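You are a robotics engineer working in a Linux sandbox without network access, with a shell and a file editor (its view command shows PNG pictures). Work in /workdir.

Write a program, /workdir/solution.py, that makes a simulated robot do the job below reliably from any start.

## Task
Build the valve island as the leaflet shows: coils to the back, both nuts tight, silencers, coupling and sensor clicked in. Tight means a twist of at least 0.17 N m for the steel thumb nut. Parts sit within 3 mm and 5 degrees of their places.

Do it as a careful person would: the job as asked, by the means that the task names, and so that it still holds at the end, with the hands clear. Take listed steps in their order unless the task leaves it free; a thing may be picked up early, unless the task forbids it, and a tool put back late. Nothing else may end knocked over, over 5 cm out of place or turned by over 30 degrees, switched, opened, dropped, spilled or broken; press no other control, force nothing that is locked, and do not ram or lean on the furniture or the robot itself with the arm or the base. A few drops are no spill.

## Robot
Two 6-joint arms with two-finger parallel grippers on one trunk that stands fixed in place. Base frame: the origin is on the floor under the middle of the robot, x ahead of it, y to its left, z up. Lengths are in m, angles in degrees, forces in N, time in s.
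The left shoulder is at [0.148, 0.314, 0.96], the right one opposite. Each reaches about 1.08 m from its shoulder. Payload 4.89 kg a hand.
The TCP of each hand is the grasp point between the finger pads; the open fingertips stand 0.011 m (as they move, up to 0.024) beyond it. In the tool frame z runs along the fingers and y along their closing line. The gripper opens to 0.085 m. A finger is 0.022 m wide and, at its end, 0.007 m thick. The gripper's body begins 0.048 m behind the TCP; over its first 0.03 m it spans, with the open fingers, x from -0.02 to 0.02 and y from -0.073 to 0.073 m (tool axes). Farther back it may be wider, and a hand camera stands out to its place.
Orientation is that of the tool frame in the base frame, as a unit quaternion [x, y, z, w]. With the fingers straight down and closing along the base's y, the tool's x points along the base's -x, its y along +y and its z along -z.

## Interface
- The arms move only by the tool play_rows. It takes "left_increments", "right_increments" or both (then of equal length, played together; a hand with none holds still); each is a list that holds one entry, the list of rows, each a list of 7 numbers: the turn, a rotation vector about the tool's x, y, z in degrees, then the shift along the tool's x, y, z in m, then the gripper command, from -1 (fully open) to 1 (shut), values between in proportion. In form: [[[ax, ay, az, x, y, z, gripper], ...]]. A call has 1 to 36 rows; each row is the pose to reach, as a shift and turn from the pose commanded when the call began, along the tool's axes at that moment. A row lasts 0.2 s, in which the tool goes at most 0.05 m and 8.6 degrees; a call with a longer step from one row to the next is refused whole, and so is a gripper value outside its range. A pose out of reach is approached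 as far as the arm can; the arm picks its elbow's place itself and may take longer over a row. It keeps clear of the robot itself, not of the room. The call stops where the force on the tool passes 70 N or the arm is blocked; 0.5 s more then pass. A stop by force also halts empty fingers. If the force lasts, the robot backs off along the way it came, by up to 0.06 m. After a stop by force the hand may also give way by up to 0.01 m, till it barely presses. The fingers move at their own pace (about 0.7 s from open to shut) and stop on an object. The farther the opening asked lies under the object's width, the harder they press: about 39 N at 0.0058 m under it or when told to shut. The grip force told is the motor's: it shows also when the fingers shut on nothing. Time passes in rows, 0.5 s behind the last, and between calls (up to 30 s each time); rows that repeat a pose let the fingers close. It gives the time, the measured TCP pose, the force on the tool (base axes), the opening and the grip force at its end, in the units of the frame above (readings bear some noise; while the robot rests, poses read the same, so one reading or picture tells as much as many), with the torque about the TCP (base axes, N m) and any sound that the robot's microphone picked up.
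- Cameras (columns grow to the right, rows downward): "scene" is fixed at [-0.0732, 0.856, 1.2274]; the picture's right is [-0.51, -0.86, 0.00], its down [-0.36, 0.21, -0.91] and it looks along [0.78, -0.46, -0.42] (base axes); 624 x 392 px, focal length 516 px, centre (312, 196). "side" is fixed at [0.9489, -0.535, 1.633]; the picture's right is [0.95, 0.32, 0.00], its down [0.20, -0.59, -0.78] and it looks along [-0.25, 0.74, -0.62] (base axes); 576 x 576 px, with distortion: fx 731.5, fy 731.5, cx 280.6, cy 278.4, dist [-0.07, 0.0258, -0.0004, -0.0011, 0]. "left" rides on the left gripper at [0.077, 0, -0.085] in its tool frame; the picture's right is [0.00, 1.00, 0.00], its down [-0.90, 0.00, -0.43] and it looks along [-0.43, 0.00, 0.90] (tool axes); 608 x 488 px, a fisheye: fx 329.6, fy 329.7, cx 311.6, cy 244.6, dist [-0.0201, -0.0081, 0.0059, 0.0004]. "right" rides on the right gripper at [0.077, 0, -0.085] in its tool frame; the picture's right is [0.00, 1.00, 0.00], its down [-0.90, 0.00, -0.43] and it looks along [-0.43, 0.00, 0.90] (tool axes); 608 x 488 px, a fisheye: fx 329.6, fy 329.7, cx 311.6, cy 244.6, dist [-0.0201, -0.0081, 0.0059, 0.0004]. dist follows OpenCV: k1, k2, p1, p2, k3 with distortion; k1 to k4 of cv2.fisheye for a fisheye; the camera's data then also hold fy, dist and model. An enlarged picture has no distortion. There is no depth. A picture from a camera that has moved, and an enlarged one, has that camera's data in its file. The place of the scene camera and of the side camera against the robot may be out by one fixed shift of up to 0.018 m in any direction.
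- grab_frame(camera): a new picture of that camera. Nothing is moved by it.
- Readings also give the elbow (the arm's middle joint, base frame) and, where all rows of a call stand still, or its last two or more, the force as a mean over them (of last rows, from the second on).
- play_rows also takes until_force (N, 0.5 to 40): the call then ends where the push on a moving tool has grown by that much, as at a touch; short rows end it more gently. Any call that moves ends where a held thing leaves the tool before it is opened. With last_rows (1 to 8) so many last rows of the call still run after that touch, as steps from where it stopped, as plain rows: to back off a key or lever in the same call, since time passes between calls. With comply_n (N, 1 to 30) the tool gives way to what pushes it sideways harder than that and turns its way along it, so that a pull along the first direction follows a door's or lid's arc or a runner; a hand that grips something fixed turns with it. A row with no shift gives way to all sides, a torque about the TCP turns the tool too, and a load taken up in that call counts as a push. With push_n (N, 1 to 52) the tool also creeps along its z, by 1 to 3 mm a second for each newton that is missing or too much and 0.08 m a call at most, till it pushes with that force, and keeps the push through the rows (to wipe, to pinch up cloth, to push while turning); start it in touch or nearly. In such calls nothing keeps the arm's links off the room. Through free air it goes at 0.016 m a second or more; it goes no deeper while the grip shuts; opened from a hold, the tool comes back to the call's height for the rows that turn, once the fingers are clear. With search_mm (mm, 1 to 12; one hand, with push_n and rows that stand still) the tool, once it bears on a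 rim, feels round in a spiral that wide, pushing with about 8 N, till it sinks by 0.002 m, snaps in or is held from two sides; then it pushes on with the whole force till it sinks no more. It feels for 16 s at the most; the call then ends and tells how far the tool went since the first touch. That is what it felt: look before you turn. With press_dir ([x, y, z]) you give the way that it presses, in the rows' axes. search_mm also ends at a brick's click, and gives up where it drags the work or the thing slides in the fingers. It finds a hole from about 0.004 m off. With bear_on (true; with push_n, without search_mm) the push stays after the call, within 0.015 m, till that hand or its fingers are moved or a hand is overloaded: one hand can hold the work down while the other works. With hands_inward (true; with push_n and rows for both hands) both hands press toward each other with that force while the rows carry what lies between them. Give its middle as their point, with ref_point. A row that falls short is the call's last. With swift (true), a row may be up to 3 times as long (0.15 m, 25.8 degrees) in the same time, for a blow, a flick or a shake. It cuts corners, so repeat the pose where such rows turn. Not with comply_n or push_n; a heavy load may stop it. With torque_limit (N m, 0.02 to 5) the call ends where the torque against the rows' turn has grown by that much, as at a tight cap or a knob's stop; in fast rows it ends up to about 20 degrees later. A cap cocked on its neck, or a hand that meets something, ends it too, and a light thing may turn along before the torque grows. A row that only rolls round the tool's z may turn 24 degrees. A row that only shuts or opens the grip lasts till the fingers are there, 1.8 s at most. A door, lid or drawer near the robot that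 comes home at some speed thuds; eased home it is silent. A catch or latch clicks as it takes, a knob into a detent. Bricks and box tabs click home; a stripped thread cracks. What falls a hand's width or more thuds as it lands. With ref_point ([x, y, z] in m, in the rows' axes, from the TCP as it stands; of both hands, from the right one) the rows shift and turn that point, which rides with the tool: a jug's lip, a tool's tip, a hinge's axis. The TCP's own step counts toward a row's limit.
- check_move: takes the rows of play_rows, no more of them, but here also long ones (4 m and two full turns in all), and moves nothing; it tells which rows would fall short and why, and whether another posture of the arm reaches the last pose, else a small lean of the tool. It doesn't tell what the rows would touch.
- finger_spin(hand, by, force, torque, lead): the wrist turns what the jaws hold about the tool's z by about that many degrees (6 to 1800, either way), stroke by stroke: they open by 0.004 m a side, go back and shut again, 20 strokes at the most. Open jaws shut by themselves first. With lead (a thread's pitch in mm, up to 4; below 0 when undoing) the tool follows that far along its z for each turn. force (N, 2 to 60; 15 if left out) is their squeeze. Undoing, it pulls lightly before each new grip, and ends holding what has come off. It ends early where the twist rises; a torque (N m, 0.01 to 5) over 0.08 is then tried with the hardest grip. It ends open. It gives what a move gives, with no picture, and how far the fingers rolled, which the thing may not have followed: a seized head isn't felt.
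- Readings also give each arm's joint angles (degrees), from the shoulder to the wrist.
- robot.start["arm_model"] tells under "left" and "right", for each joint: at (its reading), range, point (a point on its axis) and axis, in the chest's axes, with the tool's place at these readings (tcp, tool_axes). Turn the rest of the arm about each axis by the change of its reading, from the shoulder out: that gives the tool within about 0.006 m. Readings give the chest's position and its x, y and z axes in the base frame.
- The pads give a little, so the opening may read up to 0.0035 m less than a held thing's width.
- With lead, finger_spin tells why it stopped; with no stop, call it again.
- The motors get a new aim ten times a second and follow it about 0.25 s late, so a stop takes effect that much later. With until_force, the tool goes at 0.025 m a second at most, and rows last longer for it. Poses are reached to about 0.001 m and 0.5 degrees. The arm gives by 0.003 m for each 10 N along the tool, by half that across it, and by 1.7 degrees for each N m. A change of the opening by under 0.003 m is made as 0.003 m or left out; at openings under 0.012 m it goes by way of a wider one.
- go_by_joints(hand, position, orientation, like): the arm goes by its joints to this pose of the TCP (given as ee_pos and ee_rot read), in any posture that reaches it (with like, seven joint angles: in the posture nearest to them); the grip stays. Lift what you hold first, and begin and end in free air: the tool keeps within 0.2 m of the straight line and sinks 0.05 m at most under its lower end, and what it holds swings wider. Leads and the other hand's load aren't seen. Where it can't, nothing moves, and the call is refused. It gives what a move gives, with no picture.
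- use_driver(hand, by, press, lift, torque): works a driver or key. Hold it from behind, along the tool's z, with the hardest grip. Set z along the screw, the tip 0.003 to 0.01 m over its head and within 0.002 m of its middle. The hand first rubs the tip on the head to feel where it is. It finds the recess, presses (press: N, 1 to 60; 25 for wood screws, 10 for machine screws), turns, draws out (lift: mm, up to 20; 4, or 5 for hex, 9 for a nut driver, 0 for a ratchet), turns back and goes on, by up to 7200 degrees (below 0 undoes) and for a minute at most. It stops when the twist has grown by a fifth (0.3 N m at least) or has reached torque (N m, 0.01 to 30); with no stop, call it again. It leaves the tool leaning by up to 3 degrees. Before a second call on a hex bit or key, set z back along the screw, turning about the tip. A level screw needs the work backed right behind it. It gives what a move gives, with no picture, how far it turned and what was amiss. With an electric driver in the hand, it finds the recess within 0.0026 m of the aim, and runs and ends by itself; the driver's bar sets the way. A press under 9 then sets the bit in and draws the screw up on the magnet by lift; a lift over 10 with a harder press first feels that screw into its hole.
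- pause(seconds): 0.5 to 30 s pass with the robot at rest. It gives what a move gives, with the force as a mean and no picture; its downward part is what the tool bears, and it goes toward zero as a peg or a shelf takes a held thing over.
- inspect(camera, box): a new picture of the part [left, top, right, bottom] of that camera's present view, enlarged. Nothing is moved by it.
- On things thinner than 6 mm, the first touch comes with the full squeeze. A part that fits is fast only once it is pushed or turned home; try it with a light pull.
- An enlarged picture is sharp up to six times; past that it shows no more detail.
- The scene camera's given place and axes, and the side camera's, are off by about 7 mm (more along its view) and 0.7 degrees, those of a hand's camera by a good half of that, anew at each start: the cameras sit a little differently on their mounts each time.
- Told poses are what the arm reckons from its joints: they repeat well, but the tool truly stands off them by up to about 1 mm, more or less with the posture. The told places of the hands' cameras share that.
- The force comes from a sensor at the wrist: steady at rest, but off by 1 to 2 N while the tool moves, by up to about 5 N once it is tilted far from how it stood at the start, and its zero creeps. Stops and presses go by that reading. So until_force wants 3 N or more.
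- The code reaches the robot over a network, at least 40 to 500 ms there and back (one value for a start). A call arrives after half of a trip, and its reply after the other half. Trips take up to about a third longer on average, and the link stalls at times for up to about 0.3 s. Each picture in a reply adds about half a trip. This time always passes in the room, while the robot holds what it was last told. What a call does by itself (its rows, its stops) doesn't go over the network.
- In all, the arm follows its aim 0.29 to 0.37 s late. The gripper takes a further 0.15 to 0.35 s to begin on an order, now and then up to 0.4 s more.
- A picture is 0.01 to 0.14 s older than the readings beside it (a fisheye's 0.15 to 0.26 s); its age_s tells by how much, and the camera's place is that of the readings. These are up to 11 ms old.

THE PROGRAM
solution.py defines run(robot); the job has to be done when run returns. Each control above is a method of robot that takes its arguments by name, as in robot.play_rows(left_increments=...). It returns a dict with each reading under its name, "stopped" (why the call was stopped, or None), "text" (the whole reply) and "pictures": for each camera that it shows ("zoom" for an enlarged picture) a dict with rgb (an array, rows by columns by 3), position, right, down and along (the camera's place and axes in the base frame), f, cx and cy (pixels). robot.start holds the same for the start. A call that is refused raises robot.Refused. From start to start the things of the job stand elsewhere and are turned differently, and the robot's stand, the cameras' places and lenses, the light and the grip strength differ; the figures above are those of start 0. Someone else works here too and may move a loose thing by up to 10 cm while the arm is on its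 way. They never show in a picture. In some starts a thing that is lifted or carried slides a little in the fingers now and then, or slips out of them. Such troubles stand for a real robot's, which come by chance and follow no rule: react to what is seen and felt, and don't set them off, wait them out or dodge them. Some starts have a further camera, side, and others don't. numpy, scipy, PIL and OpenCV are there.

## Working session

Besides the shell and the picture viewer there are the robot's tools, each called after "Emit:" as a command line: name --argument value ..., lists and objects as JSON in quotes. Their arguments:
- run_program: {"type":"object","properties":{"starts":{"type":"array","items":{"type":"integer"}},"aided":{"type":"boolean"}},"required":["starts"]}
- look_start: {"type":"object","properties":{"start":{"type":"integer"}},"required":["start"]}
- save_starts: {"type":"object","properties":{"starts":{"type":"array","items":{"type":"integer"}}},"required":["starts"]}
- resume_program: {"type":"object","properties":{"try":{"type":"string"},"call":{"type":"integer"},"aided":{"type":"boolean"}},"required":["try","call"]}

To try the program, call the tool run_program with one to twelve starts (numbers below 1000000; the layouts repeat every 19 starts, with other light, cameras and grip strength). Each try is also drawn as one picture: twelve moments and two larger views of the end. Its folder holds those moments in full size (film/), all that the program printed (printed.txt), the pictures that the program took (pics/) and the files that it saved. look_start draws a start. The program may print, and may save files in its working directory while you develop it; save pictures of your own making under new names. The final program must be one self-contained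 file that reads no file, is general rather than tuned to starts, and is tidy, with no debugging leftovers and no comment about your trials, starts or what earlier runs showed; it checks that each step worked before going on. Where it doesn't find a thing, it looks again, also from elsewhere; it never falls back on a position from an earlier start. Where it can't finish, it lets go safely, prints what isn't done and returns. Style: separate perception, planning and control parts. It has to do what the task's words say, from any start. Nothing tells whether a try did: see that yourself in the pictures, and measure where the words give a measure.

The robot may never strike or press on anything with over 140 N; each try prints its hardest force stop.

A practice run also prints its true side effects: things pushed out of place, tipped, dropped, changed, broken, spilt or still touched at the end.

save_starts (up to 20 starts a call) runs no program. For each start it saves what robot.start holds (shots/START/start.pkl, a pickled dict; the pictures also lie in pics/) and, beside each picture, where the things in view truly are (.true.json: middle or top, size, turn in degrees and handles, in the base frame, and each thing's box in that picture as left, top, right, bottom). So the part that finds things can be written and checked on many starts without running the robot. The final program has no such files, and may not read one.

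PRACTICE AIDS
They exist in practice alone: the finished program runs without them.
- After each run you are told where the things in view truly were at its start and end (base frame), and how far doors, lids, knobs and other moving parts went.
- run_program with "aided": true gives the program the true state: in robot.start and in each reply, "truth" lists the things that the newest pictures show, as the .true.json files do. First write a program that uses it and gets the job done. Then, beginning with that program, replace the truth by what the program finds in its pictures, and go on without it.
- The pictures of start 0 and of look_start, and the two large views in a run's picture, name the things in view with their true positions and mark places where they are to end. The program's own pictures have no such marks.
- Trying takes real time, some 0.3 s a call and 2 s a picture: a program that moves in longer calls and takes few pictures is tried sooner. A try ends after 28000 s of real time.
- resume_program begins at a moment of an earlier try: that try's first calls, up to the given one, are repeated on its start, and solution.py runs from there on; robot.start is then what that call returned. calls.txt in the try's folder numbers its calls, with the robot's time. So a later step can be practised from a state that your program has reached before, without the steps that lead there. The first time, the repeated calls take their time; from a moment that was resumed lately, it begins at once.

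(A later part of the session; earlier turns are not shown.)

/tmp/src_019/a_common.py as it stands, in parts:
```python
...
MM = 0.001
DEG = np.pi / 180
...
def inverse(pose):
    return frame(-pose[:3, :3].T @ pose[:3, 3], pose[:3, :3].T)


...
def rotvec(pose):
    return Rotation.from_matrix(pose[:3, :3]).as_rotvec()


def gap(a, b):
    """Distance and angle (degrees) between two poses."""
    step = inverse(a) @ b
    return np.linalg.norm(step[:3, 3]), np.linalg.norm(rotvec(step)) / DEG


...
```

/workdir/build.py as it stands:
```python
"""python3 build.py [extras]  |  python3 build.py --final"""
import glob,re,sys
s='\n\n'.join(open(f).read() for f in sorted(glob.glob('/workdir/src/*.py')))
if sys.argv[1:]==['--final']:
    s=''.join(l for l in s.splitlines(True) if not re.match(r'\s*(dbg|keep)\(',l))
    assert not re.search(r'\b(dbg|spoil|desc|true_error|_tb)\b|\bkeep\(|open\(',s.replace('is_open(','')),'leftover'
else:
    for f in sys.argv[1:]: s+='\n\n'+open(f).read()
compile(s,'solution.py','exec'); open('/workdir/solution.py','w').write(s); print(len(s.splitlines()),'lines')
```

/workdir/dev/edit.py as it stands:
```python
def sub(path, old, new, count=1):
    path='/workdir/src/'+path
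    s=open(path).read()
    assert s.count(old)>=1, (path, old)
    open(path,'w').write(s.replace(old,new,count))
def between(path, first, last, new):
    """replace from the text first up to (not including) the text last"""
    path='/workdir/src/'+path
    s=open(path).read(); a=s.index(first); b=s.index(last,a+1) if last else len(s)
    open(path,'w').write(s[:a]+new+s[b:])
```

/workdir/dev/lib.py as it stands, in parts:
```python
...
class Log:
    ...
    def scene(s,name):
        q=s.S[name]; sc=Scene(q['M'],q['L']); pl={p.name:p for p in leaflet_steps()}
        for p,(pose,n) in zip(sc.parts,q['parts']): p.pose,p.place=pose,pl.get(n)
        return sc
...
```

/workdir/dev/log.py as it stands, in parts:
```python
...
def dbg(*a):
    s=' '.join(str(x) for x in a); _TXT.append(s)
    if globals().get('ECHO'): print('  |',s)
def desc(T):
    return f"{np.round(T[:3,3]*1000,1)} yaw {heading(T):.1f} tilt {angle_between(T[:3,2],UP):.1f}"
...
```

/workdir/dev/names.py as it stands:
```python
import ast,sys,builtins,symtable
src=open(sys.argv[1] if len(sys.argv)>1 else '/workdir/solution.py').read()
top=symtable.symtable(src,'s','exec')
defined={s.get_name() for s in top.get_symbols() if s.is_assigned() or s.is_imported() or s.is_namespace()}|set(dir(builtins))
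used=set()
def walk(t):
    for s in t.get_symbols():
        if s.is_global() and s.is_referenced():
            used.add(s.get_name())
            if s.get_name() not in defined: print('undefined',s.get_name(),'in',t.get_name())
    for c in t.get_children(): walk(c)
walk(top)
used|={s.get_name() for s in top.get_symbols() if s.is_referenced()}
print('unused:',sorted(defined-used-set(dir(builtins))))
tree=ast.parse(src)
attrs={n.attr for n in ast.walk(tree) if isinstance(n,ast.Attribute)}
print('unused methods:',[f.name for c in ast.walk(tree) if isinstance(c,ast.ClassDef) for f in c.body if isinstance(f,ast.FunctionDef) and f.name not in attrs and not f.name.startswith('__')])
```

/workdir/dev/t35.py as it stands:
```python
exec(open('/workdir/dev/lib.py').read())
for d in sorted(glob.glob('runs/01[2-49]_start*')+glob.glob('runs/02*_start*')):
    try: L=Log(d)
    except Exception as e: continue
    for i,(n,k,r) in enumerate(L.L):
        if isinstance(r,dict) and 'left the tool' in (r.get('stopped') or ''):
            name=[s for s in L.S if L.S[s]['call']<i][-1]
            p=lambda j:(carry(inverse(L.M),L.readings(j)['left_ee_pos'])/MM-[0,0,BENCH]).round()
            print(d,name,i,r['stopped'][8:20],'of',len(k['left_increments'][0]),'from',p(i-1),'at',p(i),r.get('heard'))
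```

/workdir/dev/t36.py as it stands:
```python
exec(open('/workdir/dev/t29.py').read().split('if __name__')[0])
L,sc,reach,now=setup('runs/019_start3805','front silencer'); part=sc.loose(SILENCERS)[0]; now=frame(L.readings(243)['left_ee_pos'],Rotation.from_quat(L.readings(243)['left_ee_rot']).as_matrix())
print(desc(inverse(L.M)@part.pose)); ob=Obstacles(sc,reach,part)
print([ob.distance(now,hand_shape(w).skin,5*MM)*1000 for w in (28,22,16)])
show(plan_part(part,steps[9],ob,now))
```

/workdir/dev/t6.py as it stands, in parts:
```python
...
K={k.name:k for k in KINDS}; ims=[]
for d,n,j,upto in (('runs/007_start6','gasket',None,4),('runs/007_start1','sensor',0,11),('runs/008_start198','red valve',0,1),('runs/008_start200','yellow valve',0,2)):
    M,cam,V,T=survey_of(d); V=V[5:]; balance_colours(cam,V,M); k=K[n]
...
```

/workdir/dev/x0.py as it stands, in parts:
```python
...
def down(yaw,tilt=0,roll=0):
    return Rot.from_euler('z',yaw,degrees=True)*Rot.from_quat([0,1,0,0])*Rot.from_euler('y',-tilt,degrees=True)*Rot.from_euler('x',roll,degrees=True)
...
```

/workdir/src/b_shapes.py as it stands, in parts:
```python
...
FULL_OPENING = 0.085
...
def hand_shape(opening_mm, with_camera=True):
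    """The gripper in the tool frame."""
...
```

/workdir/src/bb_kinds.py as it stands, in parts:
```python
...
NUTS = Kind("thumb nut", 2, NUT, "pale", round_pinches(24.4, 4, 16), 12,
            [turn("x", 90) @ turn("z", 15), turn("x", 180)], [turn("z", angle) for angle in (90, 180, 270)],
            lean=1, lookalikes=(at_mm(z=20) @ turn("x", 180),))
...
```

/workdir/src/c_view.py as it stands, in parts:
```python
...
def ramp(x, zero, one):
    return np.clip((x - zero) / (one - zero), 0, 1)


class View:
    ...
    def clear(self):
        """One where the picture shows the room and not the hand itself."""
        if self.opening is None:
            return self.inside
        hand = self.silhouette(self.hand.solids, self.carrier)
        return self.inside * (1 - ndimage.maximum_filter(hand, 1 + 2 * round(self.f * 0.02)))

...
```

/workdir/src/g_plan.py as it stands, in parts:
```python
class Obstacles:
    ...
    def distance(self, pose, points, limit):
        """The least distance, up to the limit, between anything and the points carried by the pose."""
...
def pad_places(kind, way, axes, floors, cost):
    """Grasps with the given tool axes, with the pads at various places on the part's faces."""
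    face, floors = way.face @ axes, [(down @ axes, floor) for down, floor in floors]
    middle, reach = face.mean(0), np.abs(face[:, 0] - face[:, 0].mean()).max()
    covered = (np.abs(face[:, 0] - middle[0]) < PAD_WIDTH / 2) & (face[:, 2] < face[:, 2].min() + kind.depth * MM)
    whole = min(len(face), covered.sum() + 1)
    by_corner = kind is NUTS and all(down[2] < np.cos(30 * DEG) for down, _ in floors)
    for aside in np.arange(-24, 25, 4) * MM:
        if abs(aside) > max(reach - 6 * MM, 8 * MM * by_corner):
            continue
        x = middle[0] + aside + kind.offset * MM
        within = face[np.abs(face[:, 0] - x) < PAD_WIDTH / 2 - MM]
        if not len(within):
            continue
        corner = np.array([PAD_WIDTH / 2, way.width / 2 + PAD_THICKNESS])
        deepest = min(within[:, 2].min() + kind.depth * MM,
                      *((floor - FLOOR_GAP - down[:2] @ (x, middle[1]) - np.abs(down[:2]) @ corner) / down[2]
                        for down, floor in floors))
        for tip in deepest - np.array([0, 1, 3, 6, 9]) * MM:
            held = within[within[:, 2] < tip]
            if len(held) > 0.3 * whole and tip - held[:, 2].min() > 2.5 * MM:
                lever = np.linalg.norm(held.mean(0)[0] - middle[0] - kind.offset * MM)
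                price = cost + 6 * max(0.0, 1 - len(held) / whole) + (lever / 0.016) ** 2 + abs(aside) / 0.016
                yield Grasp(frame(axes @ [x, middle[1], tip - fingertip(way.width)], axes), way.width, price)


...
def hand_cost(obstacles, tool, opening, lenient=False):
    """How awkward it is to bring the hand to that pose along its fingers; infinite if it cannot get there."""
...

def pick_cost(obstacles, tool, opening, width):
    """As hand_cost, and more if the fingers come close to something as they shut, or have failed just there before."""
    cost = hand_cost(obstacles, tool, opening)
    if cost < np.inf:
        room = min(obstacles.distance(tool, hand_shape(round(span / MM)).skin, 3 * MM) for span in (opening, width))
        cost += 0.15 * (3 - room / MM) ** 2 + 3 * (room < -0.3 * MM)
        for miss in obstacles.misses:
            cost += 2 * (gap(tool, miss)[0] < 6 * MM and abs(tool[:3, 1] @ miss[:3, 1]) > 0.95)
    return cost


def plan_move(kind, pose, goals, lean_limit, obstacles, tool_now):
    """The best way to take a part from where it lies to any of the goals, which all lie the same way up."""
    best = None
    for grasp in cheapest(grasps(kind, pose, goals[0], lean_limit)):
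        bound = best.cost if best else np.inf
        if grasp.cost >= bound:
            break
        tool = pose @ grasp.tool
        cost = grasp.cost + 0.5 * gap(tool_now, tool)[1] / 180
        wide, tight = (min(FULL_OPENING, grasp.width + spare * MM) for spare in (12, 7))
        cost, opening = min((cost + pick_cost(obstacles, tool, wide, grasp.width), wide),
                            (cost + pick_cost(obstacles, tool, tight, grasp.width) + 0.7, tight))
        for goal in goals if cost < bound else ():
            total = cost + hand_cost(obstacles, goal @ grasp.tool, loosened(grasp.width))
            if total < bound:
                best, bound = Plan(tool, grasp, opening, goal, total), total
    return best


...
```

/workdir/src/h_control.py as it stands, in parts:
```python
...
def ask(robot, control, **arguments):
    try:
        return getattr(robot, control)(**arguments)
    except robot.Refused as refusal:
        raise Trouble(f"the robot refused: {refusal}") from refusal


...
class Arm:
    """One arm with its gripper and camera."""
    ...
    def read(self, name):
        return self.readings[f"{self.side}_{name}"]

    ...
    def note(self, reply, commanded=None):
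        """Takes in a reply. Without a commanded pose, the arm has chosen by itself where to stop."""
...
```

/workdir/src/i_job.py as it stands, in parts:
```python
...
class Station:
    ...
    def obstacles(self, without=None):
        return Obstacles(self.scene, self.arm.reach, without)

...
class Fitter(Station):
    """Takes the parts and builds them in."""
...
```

```bash
cd /workdir && python3 - <<'E'
exec(open('dev/edit.py').read())
between('g_plan.py','def pick_cost(','def plan_move(','''def pick_cost(obstacles, tool, opening, width):
    """As hand_cost, and more if the fingers come close to something, shut on it, or have failed just there before."""
    cost = hand_cost(obstacles, tool, opening)
    if cost < np.inf:
        room, left = (obstacles.distance(tool, hand_shape(round(span / MM)).skin, 3 * MM) for span in (opening, width))
        cost += 0.15 * (3 - room / MM) ** 2 + 3 * ramp(left, 0.3 * MM, -0.7 * MM)
        for miss in obstacles.misses:
            cost += 2 * (gap(tool, miss)[0] < 6 * MM and abs(tool[:3, 1] @ miss[:3, 1]) > 0.95)
    return cost


''')
sub('g_plan.py','''    by_corner = kind is NUTS and all(down[2] < np.cos(30 * DEG) for down, _ in floors)
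    for aside in np.arange(-24, 25, 4) * MM:
        if abs(aside) > max(reach - 6 * MM, 8 * MM * by_corner):
            continue
''','''    by_corner = kind is NUTS and all(down[2] < np.cos(30 * DEG) for down, _ in floors)
    leeway = max(reach - 6 * MM, 8 * MM if by_corner else 4 * MM if kind.detailed else 0)
    for aside in np.arange(-24, 25, 4) * MM:
        if abs(aside) > leeway:
            continue
''')
E
python3 dev/t36.py; A=($(cat dev/all.txt | sed 's#runs/008_start198##')); (OMP_NUM_THREADS=1 OPENBLAS_NUM_THREADS=1 python3 dev/plan.py ${A[@]:0:9} > /tmp/pl_c.txt 2>&1 &  OMP_NUM_THREADS=1 OPENBLAS_NUM_THREADS=1 python3 dev/plan.py ${A[@]:9} > /tmp/pl_d.txt 2>&1; wait); diff <(cat /tmp/pl_a.txt /tmp/pl_b.txt | sed 's/ *[0-9.]*s cost/ cost/') <(cat /tmp/pl_c.txt /tmp/pl_d.txt| sed 's/ *[0-9.]*s cost/ cost/') | cut -c1-150
```

```text
[171.23  35.25 -35.14] yaw 1.97 tilt 0.04
[np.float64(3.77923449298076), np.float64(1.1040202076871704), np.float64(-1.375895516143505)]
cost 0.7 lean 0/0 True [ 3.86  1.04 22.  ] goal [142.5 -22.  -11.8] yaw 90.00 tilt 0.00
6c6
<    *silencer cost 8.2/2.0 w16 o28 lean 0/0 cant -0 tip [ 0.  0. 28.] ASIDE [ 140. -140.  -34.]-45
---
>    *silencer cost 7.6/1.3 w16 o28 lean 0/0 cant -0 tip [ 0.  4. 25.] ASIDE [ 140. -140.  -34.]-45
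8c8,9
<    coupling cost 7.0/6.8 w19 o31 lean 43/50 cant -0 tip [ 0. -2. 27.] 
---
>    gasket 1 cost 2.6/2.2 w22 o34 lean 20/20 cant 2 tip [0. 5. 5.] 
>    coupling cost 6.0/5.7 w19 o31 lean 43/50 cant -0 tip [ 0. -2. 22.] 
27c28
<    *silencer cost 8.1/2.0 w16 o28 lean 0/0 cant -0 tip [ 0.  0. 28.] ASIDE [240.  20. -34.]-45
---
>    *silencer cost 8.0/1.3 w16 o28 lean 0/0 cant -0 tip [ 0.  4. 25.] ASIDE [240.  20. -34.]-45
28a30
>    gasket 2 cost 3.3/1.7 w62 o74 lean 9/0 cant -2 tip [0. 0. 1.] 
42c44
<     hold-down bar NO PLAN 21.820221662521362
---
>     hold-down bar NO PLAN 24.736549854278564
48c50
<    front silencer cost 2.7/2.3 w16 o28 lean 30/30 cant 0 tip [ 1.  4. 22.] 
---
>    front silencer cost 2.5/1.4 w16 o28 lean 20/20 cant 0 tip [-0. -1. 20.] 
```

```bash
cd /workdir && python3 - <<'E'
exec(open('dev/edit.py').read())
sub('g_plan.py','''    leeway = max(reach - 6 * MM, 8 * MM if by_corner else 4 * MM if kind.detailed else 0)
''','''    end_on = kind.detailed and axes[2, 2] < -np.cos(15 * DEG)
    leeway = max(reach - 6 * MM, 8 * MM if by_corner else 4 * MM if end_on else 0)
''')
E
python3 dev/t36.py; (OMP_NUM_THREADS=1 python3 dev/plan.py runs/007_start6 runs/014_start1023 > /tmp/a.txt 2>&1 & OMP_NUM_THREADS=1 python3 dev/plan.py runs/007_start4 > /tmp/b.txt 2>&1; wait); cat /tmp/a.txt /tmp/b.txt; python3 build.py dev/log.py; python3 dev/names.py
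```

```text
[171.23  35.25 -35.14] yaw 1.97 tilt 0.04
[np.float64(3.77923449298076), np.float64(1.1040202076871704), np.float64(-1.375895516143505)]
cost 0.7 lean 0/0 True [ 3.86  1.04 22.  ] goal [142.5 -22.  -11.8] yaw 90.00 tilt 0.00
6
   gasket 1        1.9s cost 2.6/2.2 w22 o34 lean 20/20 cant 2 tip [0. 5. 5.] 
   coupling        0.2s cost 7.0/6.8 w19 o31 lean 43/50 cant -0 tip [ 0. -2. 27.] 
16
   *hold-down bar  2.4s cost 6.5/0.2 w18 o30 lean 10/10 cant 0 tip [-19.   0.   3.] ASIDE [-360.   20.  -34.]90
   front silencer  0.7s cost 2.7/2.3 w16 o28 lean 30/30 cant 0 tip [ 1.  4. 22.] 
4
   gasket 1        1.6s cost 2.9/2.8 w22 o34 lean 10/10 cant -0 tip [ 0. 16.  3.] 
   *hold-down bar 10.2s cost 7.8/0.3 w18 o30 lean 12/10 cant 7 tip [18.  0.  6.] ASIDE [-360.  -80.  -34.]-45
   *silencer       6.7s cost 7.6/1.3 w16 o28 lean 0/0 cant -0 tip [ 0.  4. 25.] ASIDE [ 140. -140.  -34.]-45
2480 lines
unused: ['_sys', 'spoil', 'valve']
unused methods: []
```

Emit:
run_program --starts '[3800,3801,3806,3808,3810,3811,3812,3813]'

```text
start 3800: the program ran to its end; ended at 1179 s after 397 calls; force stops 0; side effects: none; picture: runs/020_start3800/film.png
truly, at the start (base frame, m): valve gasket middle [0.491, 0.506, 0.722], turned -45.0 degrees; blue valve middle [0.843, 0.302, 0.74], turned 175.0 degrees; valve gasket middle [0.569, 0.454, 0.735], turned -49.0 degrees; red valve middle [0.436, 0.638, 0.74], turned -144.0 degrees; valve gasket middle [0.588, 0.402, 0.736], turned -40.0 degrees; yellow valve middle [0.763, 0.242, 0.74], turned 104.0 degrees; valve gasket middle [0.646, 0.351, 0.724], turned -46.0 degrees; green valve middle [0.524, 0.658, 0.74], turned 12.0 degrees; hold down bar middle [0.725, 0.627, 0.725], turned -41.0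 degrees; steel thumb nut middle [0.722, 0.291, 0.728], turned 180.0 degrees; steel thumb nut middle [0.832, 0.184, 0.728], turned -105.0 degrees; exhaust silencer middle [0.643, 0.276, 0.741], turned 118.0 degrees; exhaust silencer middle [0.679, 0.312, 0.741], turned 111.0 degrees; supply coupling middle [0.638, 0.438, 0.739], turned 138.0 degrees; pressure sensor middle [0.613, 0.799, 0.742], turned -134.0 degrees; clamp arm middle [0.308, 0.725, 0.727], turned -45.0 degrees
truly, at the end (base frame, m): valve gasket middle [0.637, 0.556, 0.756], turned -45.0 degrees; blue valve middle [0.644, 0.562, 0.778], turned -45.0 degrees; valve gasket middle [0.701, 0.492, 0.756], turned -45.0 degrees; red valve middle [0.675, 0.531, 0.778], turned -45.0 degrees; valve gasket middle [0.669, 0.524, 0.756], turned -45.0 degrees; yellow valve middle [0.707, 0.499, 0.778], turned -45.0 degrees; valve gasket middle [0.732, 0.46, 0.756], turned -45.0 degrees; green valve middle [0.739, 0.467, 0.778], turned -45.0 degrees; hold down bar middle [0.684, 0.508, 0.797], turned -45.0 degrees; steel thumb nut middle [0.761, 0.431, 0.81], turned -144.0 degrees; steel thumb nut middle [0.608, 0.584, 0.81], turned 99.0 degrees; exhaust silencer middle [0.77, 0.391, 0.763], turned 75.0 degrees; exhaust silencer middle [0.801, 0.422, 0.763], turned 75.0 degrees; supply coupling middle [0.568, 0.593, 0.761], turned 69.0 degrees; pressure sensor middle [0.599, 0.624, 0.764], turned -44.0 degrees; leaflet middle [0.834, 0.676, 0.863], turned -45.0 degrees

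start 3801: the program ran to its end; ended at 1205 s after 418 calls; force stops 0; side effects: none; picture: runs/020_start3801/film.png
truly, at the start (base frame, m): valve gasket middle [0.483, 0.503, 0.722], turned -60.0 degrees; blue valve middle [0.724, 0.318, 0.74], turned 43.0 degrees; valve gasket middle [0.559, 0.447, 0.736], turned -29.0 degrees; red valve middle [0.439, 0.577, 0.74], turned -133.0 degrees; valve gasket middle [0.59, 0.404, 0.736], turned -45.0 degrees; yellow valve middle [0.996, 0.454, 0.74], turned -140.0 degrees; valve gasket middle [0.666, 0.357, 0.722], turned -37.0 degrees; green valve middle [0.582, 0.854, 0.74], turned -39.0 degrees; hold down bar middle [0.742, 0.571, 0.725], turned -50.0 degrees; steel thumb nut middle [0.793, 0.244, 0.728], turned -161.0 degrees; steel thumb nut middle [0.812, 0.3, 0.728], turned 41.0 degrees; exhaust silencer middle [0.784, 0.33, 0.741], turned 104.0 degrees; exhaust silencer middle [0.934, 0.331, 0.741], turned -123.0 degrees; supply coupling middle [0.435, 0.668, 0.739], turned -122.0 degrees; pressure sensor middle [0.503, 0.633, 0.742], turned 18.0 degrees; clamp arm middle [0.308, 0.725, 0.727], turned -45.0 degrees
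truly, at the end (base frame, m): valve gasket middle [0.732, 0.46, 0.756], turned 135.0 degrees; blue valve middle [0.643, 0.562, 0.778], turned -45.0 degrees; valve gasket middle [0.7, 0.492, 0.756], turned -45.0 degrees; red valve middle [0.676, 0.53, 0.778], turned -45.0 degrees; valve gasket middle [0.669, 0.524, 0.756], turned -45.0 degrees; yellow valve middle [0.707, 0.499, 0.778], turned -44.0 degrees; valve gasket middle [0.637, 0.556, 0.756], turned -45.0 degrees; green valve middle [0.739, 0.467, 0.778], turned -45.0 degrees; hold down bar middle [0.685, 0.508, 0.797], turned -45.0 degrees; steel thumb nut middle [0.608, 0.584, 0.81], turned -72.0 degrees; steel thumb nut middle [0.761, 0.431, 0.809], turned 39.0 degrees; exhaust silencer middle [0.801, 0.422, 0.763], turned 76.0 degrees; exhaust silencer middle [0.77, 0.391, 0.763], turned -167.0 degrees; supply coupling middle [0.568, 0.593, 0.761], turned -165.0 degrees; pressure sensor middle [0.599, 0.624, 0.764], turned 76.0 degrees; leaflet middle [0.824, 0.687, 0.863], turned -47.0 degrees

start 3806: the program ran to its end; ended at 1430 s after 464 calls; force stops 0; side effects: none; picture: runs/020_start3806/film.png
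truly, at the start (base frame, m): valve gasket middle [0.502, 0.467, 0.735], turned -48.0 degrees; blue valve middle [0.803, 0.313, 0.74], turned 168.0 degrees; valve gasket middle [0.537, 0.424, 0.735], turned -47.0 degrees; red valve middle [0.493, 0.627, 0.74], turned -15.0 degrees; valve gasket middle [0.601, 0.416, 0.736], turned -44.0 degrees; yellow valve middle [0.688, 0.31, 0.74], turned 69.0 degrees; valve gasket middle [0.626, 0.368, 0.736], turned -45.0 degrees; green valve middle [0.383, 0.565, 0.74], turned 56.0 degrees; hold down bar middle [0.708, 0.623, 0.725], turned -44.0 degrees; steel thumb nut middle [0.703, 0.382, 0.728], turned 24.0 degrees; steel thumb nut middle [0.791, 0.196, 0.728], turned -179.0 degrees; exhaust silencer middle [0.879, 0.378, 0.741], turned 165.0 degrees; exhaust silencer middle [0.909, 0.313, 0.741], turned 29.0 degrees; supply coupling middle [0.48, 0.724, 0.73], turned 129.0 degrees; pressure sensor middle [0.442, 0.509, 0.742], turned -81.0 degrees; clamp arm middle [0.308, 0.725, 0.727], turned -45.0 degrees
truly, at the end (base frame, m): valve gasket middle [0.732, 0.46, 0.756], turned -45.0 degrees; blue valve middle [0.643, 0.562, 0.778], turned -46.0 degrees; valve gasket middle [0.701, 0.492, 0.756], turned -45.0 degrees; red valve middle [0.675, 0.531, 0.778], turned -45.0 degrees; valve gasket middle [0.669, 0.524, 0.756], turned -45.0 degrees; yellow valve middle [0.707, 0.499, 0.778], turned -45.0 degrees; valve gasket middle [0.637, 0.555, 0.756], turned -45.0 degrees; green valve middle [0.739, 0.467, 0.778], turned -45.0 degrees; hold down bar middle [0.684, 0.508, 0.797], turned -45.0 degrees; steel thumb nut middle [0.761, 0.431, 0.81], turned 144.0 degrees; steel thumb nut middle [0.608, 0.584, 0.81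], turned -101.0 degrees; exhaust silencer middle [0.801, 0.422, 0.763], turned 136.0 degrees; exhaust silencer middle [0.77, 0.391, 0.763], turned 16.0 degrees; supply coupling middle [0.568, 0.593, 0.761], turned -41.0 degrees; pressure sensor middle [0.599, 0.624, 0.764], turned 18.0 degrees; leaflet middle [0.849, 0.67, 0.863], turned -44.0 degrees
gasket 4: stopped in row 5 (left hand): the held thing left the tool; the commanded pose is now the measured one
blue valve: stopped in row 8 (left hand): the held thing left the tool; the commanded pose is now the measured one
green valve: stopped in row 5 (left hand): the held thing left the tool; the commanded pose is now the measured one

start 3808: the program ran to its end; ended at 1305 s after 437 calls; force stops 0; side effects: none; picture: runs/020_start3808/film.png
truly, at the start (base frame, m): valve gasket middle [0.485, 0.473, 0.725], turned -47.0 degrees; blue valve middle [0.725, 0.293, 0.74], turned 115.0 degrees; valve gasket middle [0.553, 0.441, 0.736], turned -45.0 degrees; red valve middle [0.417, 0.562, 0.74], turned -140.0 degrees; valve gasket middle [0.57, 0.391, 0.734], turned -52.0 degrees; yellow valve middle [0.83, 0.339, 0.74], turned 34.0 degrees; valve gasket middle [0.655, 0.323, 0.722], turned -20.0 degrees; green valve middle [0.467, 0.744, 0.74], turned -140.0 degrees; hold down bar middle [0.568, 0.512, 0.725], turned -50.0 degrees; steel thumb nut middle [0.835, 0.246, 0.728], turned -63.0 degrees; steel thumb nut middle [0.935, 0.309, 0.728], turned -79.0 degrees; exhaust silencer middle [0.985, 0.454, 0.741], turned -161.0 degrees; exhaust silencer middle [0.788, 0.15, 0.741], turned -136.0 degrees; supply coupling middle [0.555, 0.665, 0.739], turned -23.0 degrees; pressure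 sensor middle [0.404, 0.647, 0.742], turned -36.0 degrees; clamp arm middle [0.308, 0.725, 0.727], turned -45.0 degrees
truly, at the end (base frame, m): valve gasket middle [0.733, 0.46, 0.756], turned -45.0 degrees; blue valve middle [0.643, 0.562, 0.778], turned -45.0 degrees; valve gasket middle [0.669, 0.524, 0.756], turned -45.0 degrees; red valve middle [0.675, 0.53, 0.778], turned -45.0 degrees; valve gasket middle [0.701, 0.492, 0.756], turned -45.0 degrees; yellow valve middle [0.707, 0.499, 0.778], turned -45.0 degrees; valve gasket middle [0.637, 0.555, 0.756], turned -45.0 degrees; green valve middle [0.739, 0.466, 0.778], turned -45.0 degrees; hold down bar middle [0.684, 0.507, 0.797], turned 135.0 degrees; steel thumb nut middle [0.608, 0.584, 0.81], turned 14.0 degrees; steel thumb nut middle [0.761, 0.431, 0.81], turned -66.0 degrees; exhaust silencer middle [0.77, 0.391, 0.763], turned -166.0 degrees; exhaust silencer middle [0.801, 0.422, 0.763], turned -164.0 degrees; supply coupling middle [0.568, 0.593, 0.761], turned -111.0 degrees; pressure sensor middle [0.599, 0.624, 0.764], turned -47.0 degrees; leaflet middle [0.822, 0.65, 0.863], turned -44.0 degrees
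blue valve: the blue valve is not where it was seen

start 3810: the program ran to its end; ended at 1283 s after 432 calls; force stops 0; side effects: none; picture: runs/020_start3810/film.png
truly, at the start (base frame, m): valve gasket middle [0.51, 0.505, 0.725], turned -54.0 degrees; blue valve middle [0.682, 0.329, 0.74], turned 161.0 degrees; valve gasket middle [0.542, 0.462, 0.725], turned -41.0 degrees; red valve middle [0.437, 0.617, 0.74], turned 167.0 degrees; valve gasket middle [0.59, 0.404, 0.736], turned -45.0 degrees; yellow valve middle [0.841, 0.368, 0.74], turned -141.0 degrees; valve gasket middle [0.626, 0.368, 0.736], turned -50.0 degrees; green valve middle [0.337, 0.656, 0.74], turned -85.0 degrees; hold down bar middle [0.724, 0.597, 0.725], turned -38.0 degrees; steel thumb nut middle [0.82, 0.323, 0.728], turned 52.0 degrees; steel thumb nut middle [0.974, 0.324, 0.728], turned 22.0 degrees; exhaust silencer middle [0.852, 0.217, 0.741], turned -49.0 degrees; exhaust silencer middle [0.866, 0.291, 0.741], turned -139.0 degrees; supply coupling middle [0.421, 0.501, 0.739], turned -35.0 degrees; pressure sensor middle [0.461, 0.55, 0.742], turned 92.0 degrees; clamp arm middle [0.308, 0.725, 0.727], turned -45.0 degrees
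truly, at the end (base frame, m): valve gasket middle [0.733, 0.46, 0.756], turned 135.0 degrees; blue valve middle [0.643, 0.562, 0.778], turned -45.0 degrees; valve gasket middle [0.637, 0.556, 0.756], turned -45.0 degrees; red valve middle [0.675, 0.53, 0.778], turned -45.0 degrees; valve gasket middle [0.701, 0.492, 0.756], turned -45.0 degrees; yellow valve middle [0.707, 0.498, 0.778], turned -45.0 degrees; valve gasket middle [0.669, 0.524, 0.756], turned -45.0 degrees; green valve middle [0.739, 0.466, 0.778], turned -46.0 degrees; hold down bar middle [0.685, 0.509, 0.797], turned -45.0 degrees; steel thumb nut middle [0.608, 0.584, 0.81], turned 123.0 degrees; steel thumb nut middle [0.761, 0.431, 0.809], turned 13.0 degrees; exhaust silencer middle [0.77, 0.391, 0.763], turned 15.0 degrees; exhaust silencer middle [0.801, 0.422, 0.763], turned -164.0 degrees; supply coupling middle [0.568, 0.593, 0.761], turned -98.0 degrees; pressure sensor middle [0.599, 0.624, 0.764], turned 136.0 degrees; leaflet middle [0.808, 0.698, 0.863], turned -42.0 degrees

start 3811: the program ran to its end; ended at 1348 s after 453 calls; force stops 0; side effects: none; picture: runs/020_start3811/film.png
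truly, at the start (base frame, m): valve gasket middle [0.468, 0.508, 0.722], turned -42.0 degrees; blue valve middle [0.824, 0.224, 0.74], turned 80.0 degrees; valve gasket middle [0.531, 0.423, 0.733], turned -50.0 degrees; red valve middle [0.446, 0.741, 0.74], turned -147.0 degrees; valve gasket middle [0.516, 0.48, 0.736], turned -46.0 degrees; yellow valve middle [0.728, 0.342, 0.74], turned 60.0 degrees; valve gasket middle [0.597, 0.385, 0.725], turned -45.0 degrees; green valve middle [0.427, 0.588, 0.74], turned -98.0 degrees; hold down bar middle [0.756, 0.585, 0.725], turned -47.0 degrees; steel thumb nut middle [0.905, 0.316, 0.728], turned 117.0 degrees; steel thumb nut middle [0.831, 0.382, 0.728], turned 140.0 degrees; exhaust silencer middle [0.627, 0.458, 0.741], turned 136.0 degrees; exhaust silencer middle [0.652, 0.3, 0.741], turned -7.0 degrees; supply coupling middle [0.545, 0.671, 0.739], turned -21.0 degrees; pressure sensor middle [0.48, 0.819, 0.742], turned -99.0 degrees; clamp arm middle [0.308, 0.725, 0.727], turned -45.0 degrees
truly, at the end (base frame, m): valve gasket middle [0.732, 0.459, 0.756], turned -45.0 degrees; blue valve middle [0.643, 0.562, 0.778], turned -45.0 degrees; valve gasket middle [0.701, 0.492, 0.756], turned -45.0 degrees; red valve middle [0.675, 0.53, 0.778], turned -46.0 degrees; valve gasket middle [0.669, 0.523, 0.756], turned -45.0 degrees; yellow valve middle [0.707, 0.498, 0.778], turned -45.0 degrees; valve gasket middle [0.637, 0.555, 0.756], turned -45.0 degrees; green valve middle [0.739, 0.466, 0.778], turned -45.0 degrees; hold down bar middle [0.685, 0.508, 0.797], turned -45.0 degrees; steel thumb nut middle [0.761, 0.431, 0.809], turned 115.0 degrees; steel thumb nut middle [0.608, 0.584, 0.81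], turned -146.0 degrees; exhaust silencer middle [0.801, 0.422, 0.763], turned 77.0 degrees; exhaust silencer middle [0.77, 0.391, 0.763], turned 76.0 degrees; supply coupling middle [0.568, 0.593, 0.761], turned -104.0 degrees; pressure sensor middle [0.599, 0.624, 0.764], turned -106.0 degrees; leaflet middle [0.802, 0.699, 0.863], turned -42.0 degrees
yellow valve: stopped in row 6 (left hand): the held thing left the tool; the commanded pose is now the measured one
coupling: the fingers did not close on the coupling as planned

start 3812: the program ran to its end; ended at 1322 s after 417 calls; force stops 0; side effects: none; picture: runs/020_start3812/film.png
truly, at the start (base frame, m): valve gasket middle [0.5, 0.451, 0.732], turned -35.0 degrees; blue valve middle [0.753, 0.31, 0.74], turned -145.0 degrees; valve gasket middle [0.553, 0.441, 0.736], turned -45.0 degrees; red valve middle [0.418, 0.594, 0.74], turned -68.0 degrees; valve gasket middle [0.576, 0.38, 0.733], turned -36.0 degrees; yellow valve middle [0.699, 0.248, 0.74], turned 22.0 degrees; valve gasket middle [0.665, 0.35, 0.722], turned -57.0 degrees; green valve middle [0.493, 0.659, 0.74], turned 45.0 degrees; hold down bar middle [0.698, 0.611, 0.725], turned -49.0 degrees; steel thumb nut middle [0.867, 0.384, 0.728], turned 117.0 degrees; steel thumb nut middle [0.829, 0.239, 0.728], turned 82.0 degrees; exhaust silencer middle [0.931, 0.293, 0.741], turned 146.0 degrees; exhaust silencer middle [0.825, 0.336, 0.741], turned 120.0 degrees; supply coupling middle [0.382, 0.715, 0.739], turned -21.0 degrees; pressure sensor middle [0.414, 0.764, 0.742], turned 177.0 degrees; clamp arm middle [0.308, 0.725, 0.727], turned -45.0 degrees
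truly, at the end (base frame, m): valve gasket middle [0.7, 0.492, 0.756], turned -45.0 degrees; blue valve middle [0.643, 0.562, 0.778], turned -45.0 degrees; valve gasket middle [0.669, 0.524, 0.756], turned -45.0 degrees; red valve middle [0.675, 0.53, 0.778], turned -45.0 degrees; valve gasket middle [0.637, 0.555, 0.756], turned -45.0 degrees; yellow valve middle [0.707, 0.499, 0.778], turned -45.0 degrees; valve gasket middle [0.732, 0.461, 0.756], turned -45.0 degrees; green valve middle [0.738, 0.467, 0.778], turned -45.0 degrees; hold down bar middle [0.684, 0.508, 0.797], turned -45.0 degrees; steel thumb nut middle [0.608, 0.584, 0.81], turned 59.0 degrees; steel thumb nut middle [0.761, 0.431, 0.81], turned 127.0 degrees; exhaust silencer middle [0.77, 0.391, 0.763], turned -164.0 degrees; exhaust silencer middle [0.801, 0.422, 0.763], turned 76.0 degrees; supply coupling middle [0.568, 0.593, 0.761], turned -39.0 degrees; pressure sensor middle [0.599, 0.624, 0.764], turned -161.0 degrees; leaflet middle [0.826, 0.683, 0.863], turned -42.0 degrees
left nut: stopped in row 3 (left hand): the held thing left the tool; the commanded pose is now the measured one

start 3813: the program ran to its end; ended at 1423 s after 435 calls; force stops 0; side effects: none; picture: runs/020_start3813/film.png
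truly, at the start (base frame, m): valve gasket middle [0.512, 0.472, 0.736], turned -52.0 degrees; blue valve middle [0.766, 0.317, 0.74], turned -125.0 degrees; valve gasket middle [0.549, 0.435, 0.736], turned -40.0 degrees; red valve middle [0.468, 0.578, 0.74], turned -113.0 degrees; valve gasket middle [0.592, 0.409, 0.736], turned -43.0 degrees; yellow valve middle [0.996, 0.447, 0.74], turned 145.0 degrees; valve gasket middle [0.658, 0.333, 0.722], turned -47.0 degrees; green valve middle [0.474, 0.677, 0.74], turned -126.0 degrees; hold down bar middle [0.741, 0.581, 0.725], turned 145.0 degrees; steel thumb nut middle [0.861, 0.352, 0.728], turned -34.0 degrees; steel thumb nut middle [0.877, 0.227, 0.728], turned -96.0 degrees; exhaust silencer middle [0.855, 0.47, 0.741], turned -62.0 degrees; exhaust silencer middle [0.842, 0.412, 0.741], turned 148.0 degrees; supply coupling middle [0.597, 0.811, 0.739], turned -157.0 degrees; pressure sensor middle [0.425, 0.735, 0.742], turned 85.0 degrees; leaflet middle [0.844, 0.667, 0.863], turned -45.0 degrees
truly, at the end (base frame, m): valve gasket middle [0.668, 0.524, 0.756], turned -45.0 degrees; blue valve middle [0.643, 0.562, 0.778], turned -45.0 degrees; valve gasket middle [0.637, 0.555, 0.756], turned -45.0 degrees; red valve middle [0.675, 0.531, 0.778], turned -45.0 degrees; valve gasket middle [0.7, 0.492, 0.756], turned -45.0 degrees; yellow valve middle [0.707, 0.499, 0.778], turned -45.0 degrees; valve gasket middle [0.732, 0.46, 0.756], turned -45.0 degrees; green valve middle [0.739, 0.467, 0.778], turned -45.0 degrees; hold down bar middle [0.684, 0.508, 0.797], turned -45.0 degrees; steel thumb nut middle [0.761, 0.431, 0.81], turned 99.0 degrees; steel thumb nut middle [0.608, 0.584, 0.809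], turned 166.0 degrees; exhaust silencer middle [0.801, 0.422, 0.763], turned -104.0 degrees; exhaust silencer middle [0.77, 0.391, 0.763], turned 134.0 degrees; supply coupling middle [0.568, 0.593, 0.761], turned 136.0 degrees; pressure sensor middle [0.599, 0.624, 0.764], turned 136.0 degrees; leaflet middle [0.844, 0.667, 0.863], turned -45.0 degrees
making room: the hold-down bar slipped out of the fingers
```

```bash
cd /workdir; ls runs/020_start3806 | grep -v '^k' ; ls runs/020_start3806/film; for s in 3806 3812; do awk '/== right nut/,0' runs/020_start$s/dbg.txt | tail -n +8 | cut -c1-230; echo; done; python3 dev/t35.py | grep 020_
```

```text
calls.txt
dbg.txt
film
film.png
log.pkl
pics
printed.txt
snap.pkl
solution.py
00_0s.png
01_48s.png
02_112s.png
03_147s.png
04_209s.png
05_291s.png
06_419s.png
07_588s.png
08_810s.png
09_967s.png
10_1236s.png
11_1430s.png
down [ 0.05 -0.23  5.4 ] [0.7, -0.6, -0.3]
   #411 finger_spin {'hand': 'left', 'by': 1080.0, 'torque': 0.25, 'lead': 1.0} ->  {'fingers rolled': 1070.0, 'strokes': 7}
placed 0.83 [-0.18  0.25  1.97] [ 0.28 -0.55  0.14] 
   #418 finger_spin {'hand': 'left', 'by': 360.0, 'torque': 0.25, 'lead': 1.0} ->  {'fingers rolled': 360.0, 'strokes': 4}
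spun left nut 1.0 False gap 1.44 [ 0.33 -0.71 -0.27] [0.04, -0.04, -0.01]
   #422 finger_spin {'hand': 'left', 'by': 372.8017612001295, 'torque': 0.25, 'lead': 1.0} ->  {'fingers rolled': 373.0, 'strokes': 4}
spun right nut 1.0361111111111112 False gap 0.93 [ 0.74  0.08 -0.51] [0.0, -0.1, 0.0]
   #426 finger_spin {'hand': 'left', 'by': 360.1982387998705, 'torque': 0.25, 'lead': 1.0} ->  {'fingers rolled': 360.0, 'strokes': 4}
spun left nut 1.0 False gap 0.44 [-0.27 -0.41 -0.27] [-0.04, -0.04, 0.0]
   #430 finger_spin {'hand': 'left', 'by': 360.0, 'torque': 0.25, 'lead': 1.0} ->  {'fingers rolled': 360.0, 'strokes': 4}
spun right nut 1.0 False gap -0.07 [ 0.34  0.28 -0.77] [0.02, -0.05, 0.0]
   #434 finger_spin {'hand': 'left', 'by': 360.1982387998705, 'torque': 0.25, 'lead': 1.0} ->  {'fingers rolled': 360.0, 'strokes': 4}
spun left nut 1.0 False gap -0.56 [-0.17 -0.41 -0.37] [-0.09, -0.08, -0.01]
   #438 finger_spin {'hand': 'left', 'by': 360.0, 'torque': 0.25, 'lead': 1.0} ->  {'fingers rolled': 360.0, 'strokes': 4}
spun right nut 1.0 False gap -1.07 [ 0.84  0.38 -0.53] [-0.03, -0.04, 0.0]
   #442 finger_spin {'hand': 'left', 'by': 360.1982387998705, 'torque': 0.25, 'lead': 1.0} -> the twist at the wrist rose to the torque asked for {'fingers rolled': 8.0, 'strokes': 2}
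spun left nut 0.022222222222222223 True gap -0.59 [ 0.43 -0.41  0.27] [-0.09, 0.01, 0.01]
   #446 finger_spin {'hand': 'left', 'by': 360.0, 'torque': 0.25, 'lead': 1.0} -> the twist at the wrist rose to the torque asked for {'fingers rolled': 38.0, 'strokes': 2}
spun right nut 0.10555555555555556 True gap -1.17 [0.94 0.18 0.27] [-0.04, -0.04, 0.01]
   #450 finger_spin {'hand': 'left', 'by': 390.1982387998706, 'torque': 0.25, 'lead': 1.0} -> the twist at the wrist rose to the torque asked for {'fingers rolled': 0.0, 'strokes': 2}
spun left nut 0.0 True gap -0.59 [ 0.13 -0.21 -0.33] [-0.05, -0.08, 0.01]
final blue valve 0.77 s0.77 seen 2.18 [-0.13  0.05 -0.44]
final red valve 0.59 s0.59 seen 2.75 [ 0.02 -0.04 -0.71]
final yellow valve 0.54 s0.54 seen 2.75 [-0.55  0.81 -0.7 ]
final green valve 0.69 s0.69 seen 2.13 [ 0.1   0.64 -0.73]
final hold-down bar 0.70 s0.70 seen 1.82 [-0.26  0.91 -1.38]
final back silencer 0.72 s0.72 seen 1.28 [ 0.15 -0.23 -1.28]
final front silencer 0.75 s0.75 seen 0.82 [-0.11 -0.13  0.32]
final sensor 0.72 s0.72 seen 1.51 [ 0.26  0.44 -0.62]
final coupling 0.65 s0.65 seen 1.38 [ 0.12  0.43 -0.29]
final right nut 0.74 s0.74 seen 1.66 [-0.03 -0.84 -0.92]
final left nut 0.81 s0.81 seen 1.77 [ 0.08 -0.1  -0.87]

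down [ 0.01 -0.04  5.59] [-0.7, -0.9, 0.8]
   #372 finger_spin {'hand': 'left', 'by': 1080.0, 'torque': 0.25, 'lead': 1.0} ->  {'fingers rolled': 1070.0, 'strokes': 7}
placed 0.82 [-0.22 -0.12  2.87] [ 0.51 -0.18  0.12] 
   #379 finger_spin {'hand': 'left', 'by': 597.909840326774, 'torque': 0.25, 'lead': 1.0} ->  {'fingers rolled': 598.0, 'strokes': 5}
spun left nut 1.6611111111111112 False gap 1.50 [ 0.3  -0.05 -0.46] [0.22, -0.02, 0.01]
   #383 finger_spin {'hand': 'left', 'by': 672.8203847734595, 'torque': 0.25, 'lead': 1.0} ->  {'fingers rolled': 673.0, 'strokes': 6}
spun right nut 1.8694444444444445 False gap 1.00 [-0.39 -0.26 -2.06] [0.17, 0.08, 0.01]
   #387 finger_spin {'hand': 'left', 'by': 360.1796152265404, 'torque': 0.25, 'lead': 1.0} ->  {'fingers rolled': 360.0, 'strokes': 4}
spun left nut 1.0 False gap 0.50 [-0.    0.15  0.4 ] [0.23, 0.07, 0.0]
   #391 finger_spin {'hand': 'left', 'by': 360.0, 'torque': 0.25, 'lead': 1.0} ->  {'fingers rolled': 360.0, 'strokes': 4}
spun right nut 1.0 False gap -0.00 [ 0.21 -0.06 -0.59] [0.1, 0.01, 0.01]
   #395 finger_spin {'hand': 'left', 'by': 360.1796152265404, 'torque': 0.25, 'lead': 1.0} -> the twist at the wrist rose to the torque asked for {'fingers rolled': 163.0, 'strokes': 4}
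spun left nut 0.4527777777777778 True gap 0.05 [0.2  0.05 0.1 ] [0.08, 0.09, 0.02]
   #399 finger_spin {'hand': 'left', 'by': 360.0, 'torque': 0.25, 'lead': 1.0} -> the twist at the wrist rose to the torque asked for {'fingers rolled': 151.0, 'strokes': 4}
spun right nut 0.41944444444444445 True gap -0.42 [-0.29 -0.06 -0.4 ] [0.18, 0.08, 0.0]
   #403 finger_spin {'hand': 'left', 'by': 360.0, 'torque': 0.25, 'lead': 1.0} -> the twist at the wrist rose to the torque asked for {'fingers rolled': 0.0, 'strokes': 2}
spun left nut 0.0 True gap 0.05 [-0.6  -0.35  0.36] [0.12, 0.07, 0.01]
final blue valve 0.76 s0.76 seen 2.43 [-0.4  -0.13 -0.31]
final red valve 0.62 s0.62 seen 2.73 [-0.34 -0.34 -0.15]
final yellow valve 0.64 s0.64 seen 2.72 [-0.01  0.25 -0.39]
final green valve 0.76 s0.76 seen 2.35 [ 0.03  0.01 -0.32]
final hold-down bar 0.79 s0.79 seen 1.90 [ 0.07  0.05 -0.72]
final back silencer 0.83 s0.83 seen 1.43 [ 0.11 -0.22 -0.04]
final front silencer 0.80 s0.80 seen 1.13 [-0.01  0.11 -0.01]
final sensor 0.83 s0.83 seen 1.48 [-0.23  0.75  0.03]
final coupling 0.73 s0.73 seen 1.45 [ 0.45  0.28 -0.15]
final left nut 0.80 s0.80 seen 1.77 [ 0.04  0.1  -0.07]
final right nut 0.84 s0.84 seen 1.77 [ 0.03 -0.02 -0.33]

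runs/020_start3806 gasket 4 105 in row 5 (le of 10 from [-107. -153.  112.] at [  0. -51. 114.] None
runs/020_start3806 blue valve 143 in row 8 (le of 32 from [219. -48. 112.] at [169. -39. 151.] thud
runs/020_start3806 green valve 222 in row 5 (le of 6 from [-248. -173.   62.] at [-248. -174.  112.] None
runs/020_start3811 yellow valve 164 in row 6 (le of 6 from [162. -81.  61.] at [161. -81. 111.] None
runs/020_start3812 left nut 328 in row 3 (le of 15 from [293. -88.  97.] at [217. -72. 110.] None
runs/020_start3813 gasket 4 123 in row 6 (le of 6 from [-25.  89.  27.] at [-26.  89.  47.] None
```

View /workdir/runs/020_start3806/film.png

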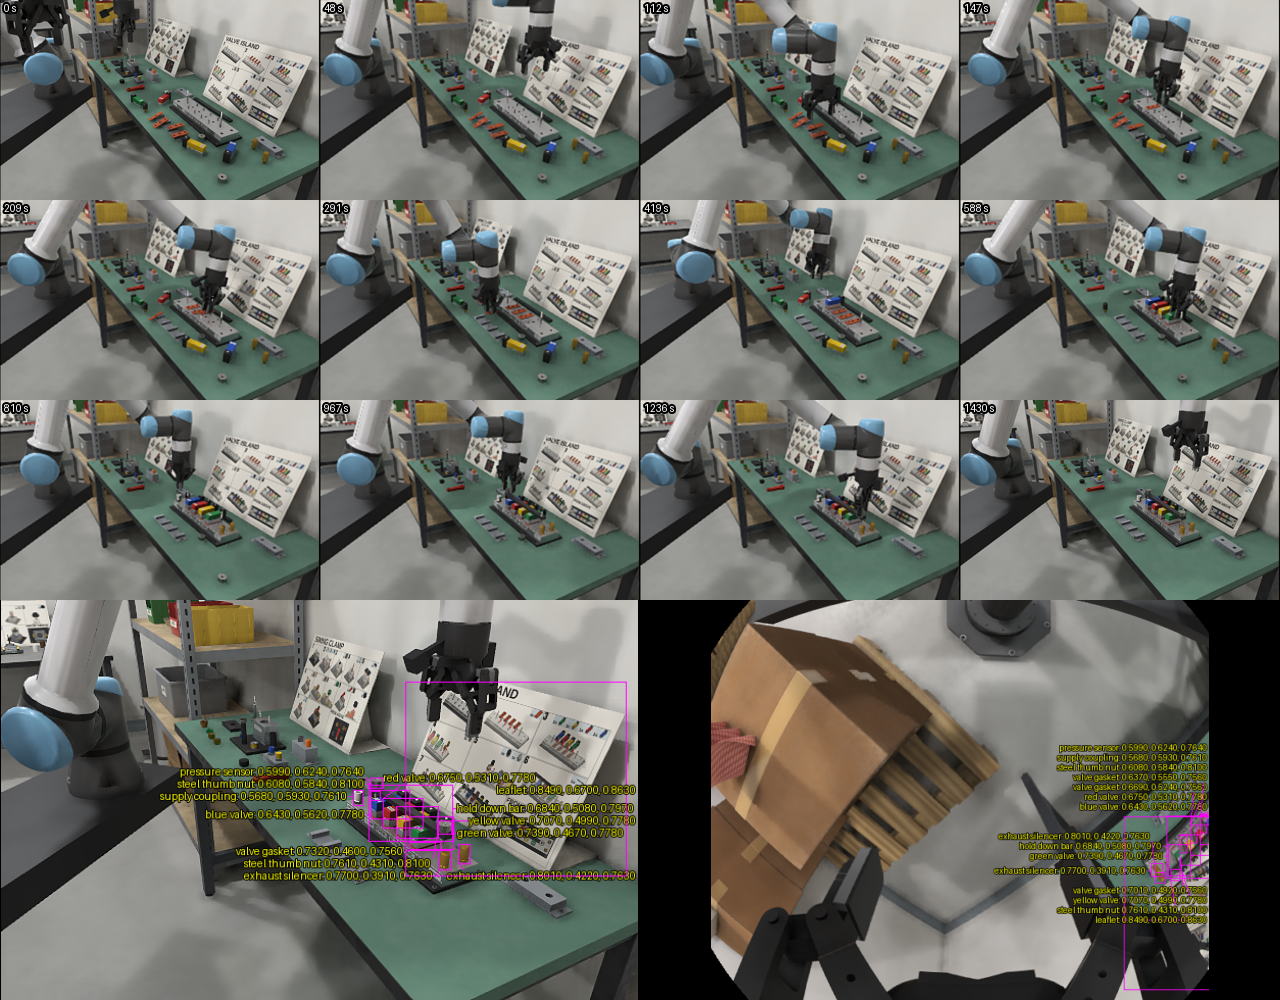

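```bash
cd /workdir && cat > dev/drop2.py <<'E'
DROP_P=0.3
_seen_parts=set(); _real_pick=Fitter.pick; _rng=[]; _armed=[]
def _pick(job,part,place):
    plan=_real_pick(job,part,place)
    if not _rng: _rng.append(np.random.default_rng(int(job.scene.manifold[0,3]*1e7)))
    first=id(part) not in _seen_parts; _seen_parts.add(id(part)); _armed.clear()
    if first and _rng[0].random()<DROP_P: _armed.append(job)
    return plan
Fitter.pick=_pick
_real_play=Arm.play
def _play(arm,poses,**options):
    if not (_armed and _armed[0].held and not options and len(poses)>6): return _real_play(arm,poses,**options)
    job=_armed.pop(); poses=poses[:36]; k=int(_rng[0].integers(0,max(1,min(len(poses)-6,16))))
    poses=poses[:k+5]; grip=float(np.clip(1-2*(job.width+0.016)/FULL_OPENING,-1,1))
    steps=[inverse(arm.commanded)@p for p in poses]
    rows=[[*map(float,rotvec(s)/DEG),*map(float,s[:3,3]),1.0 if i<k else grip] for i,s in enumerate(steps)]
    arm.note(ask(arm.robot,'play_rows',left_increments=[rows]),poses[-1])
    dbg('DROPPED',job.held.kind.name,desc(inverse(job.scene.manifold)@poses[k+2]@job.in_hand))
    _real_play(arm,[arm.commanded]*4)
    return 'hook'
Arm.play=_play
E
python3 build.py dev/log.py dev/drop2.py; python3 dev/names.py
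```

```text
2503 lines
unused: ['_sys', 'spoil', 'valve']
unused methods: []
```

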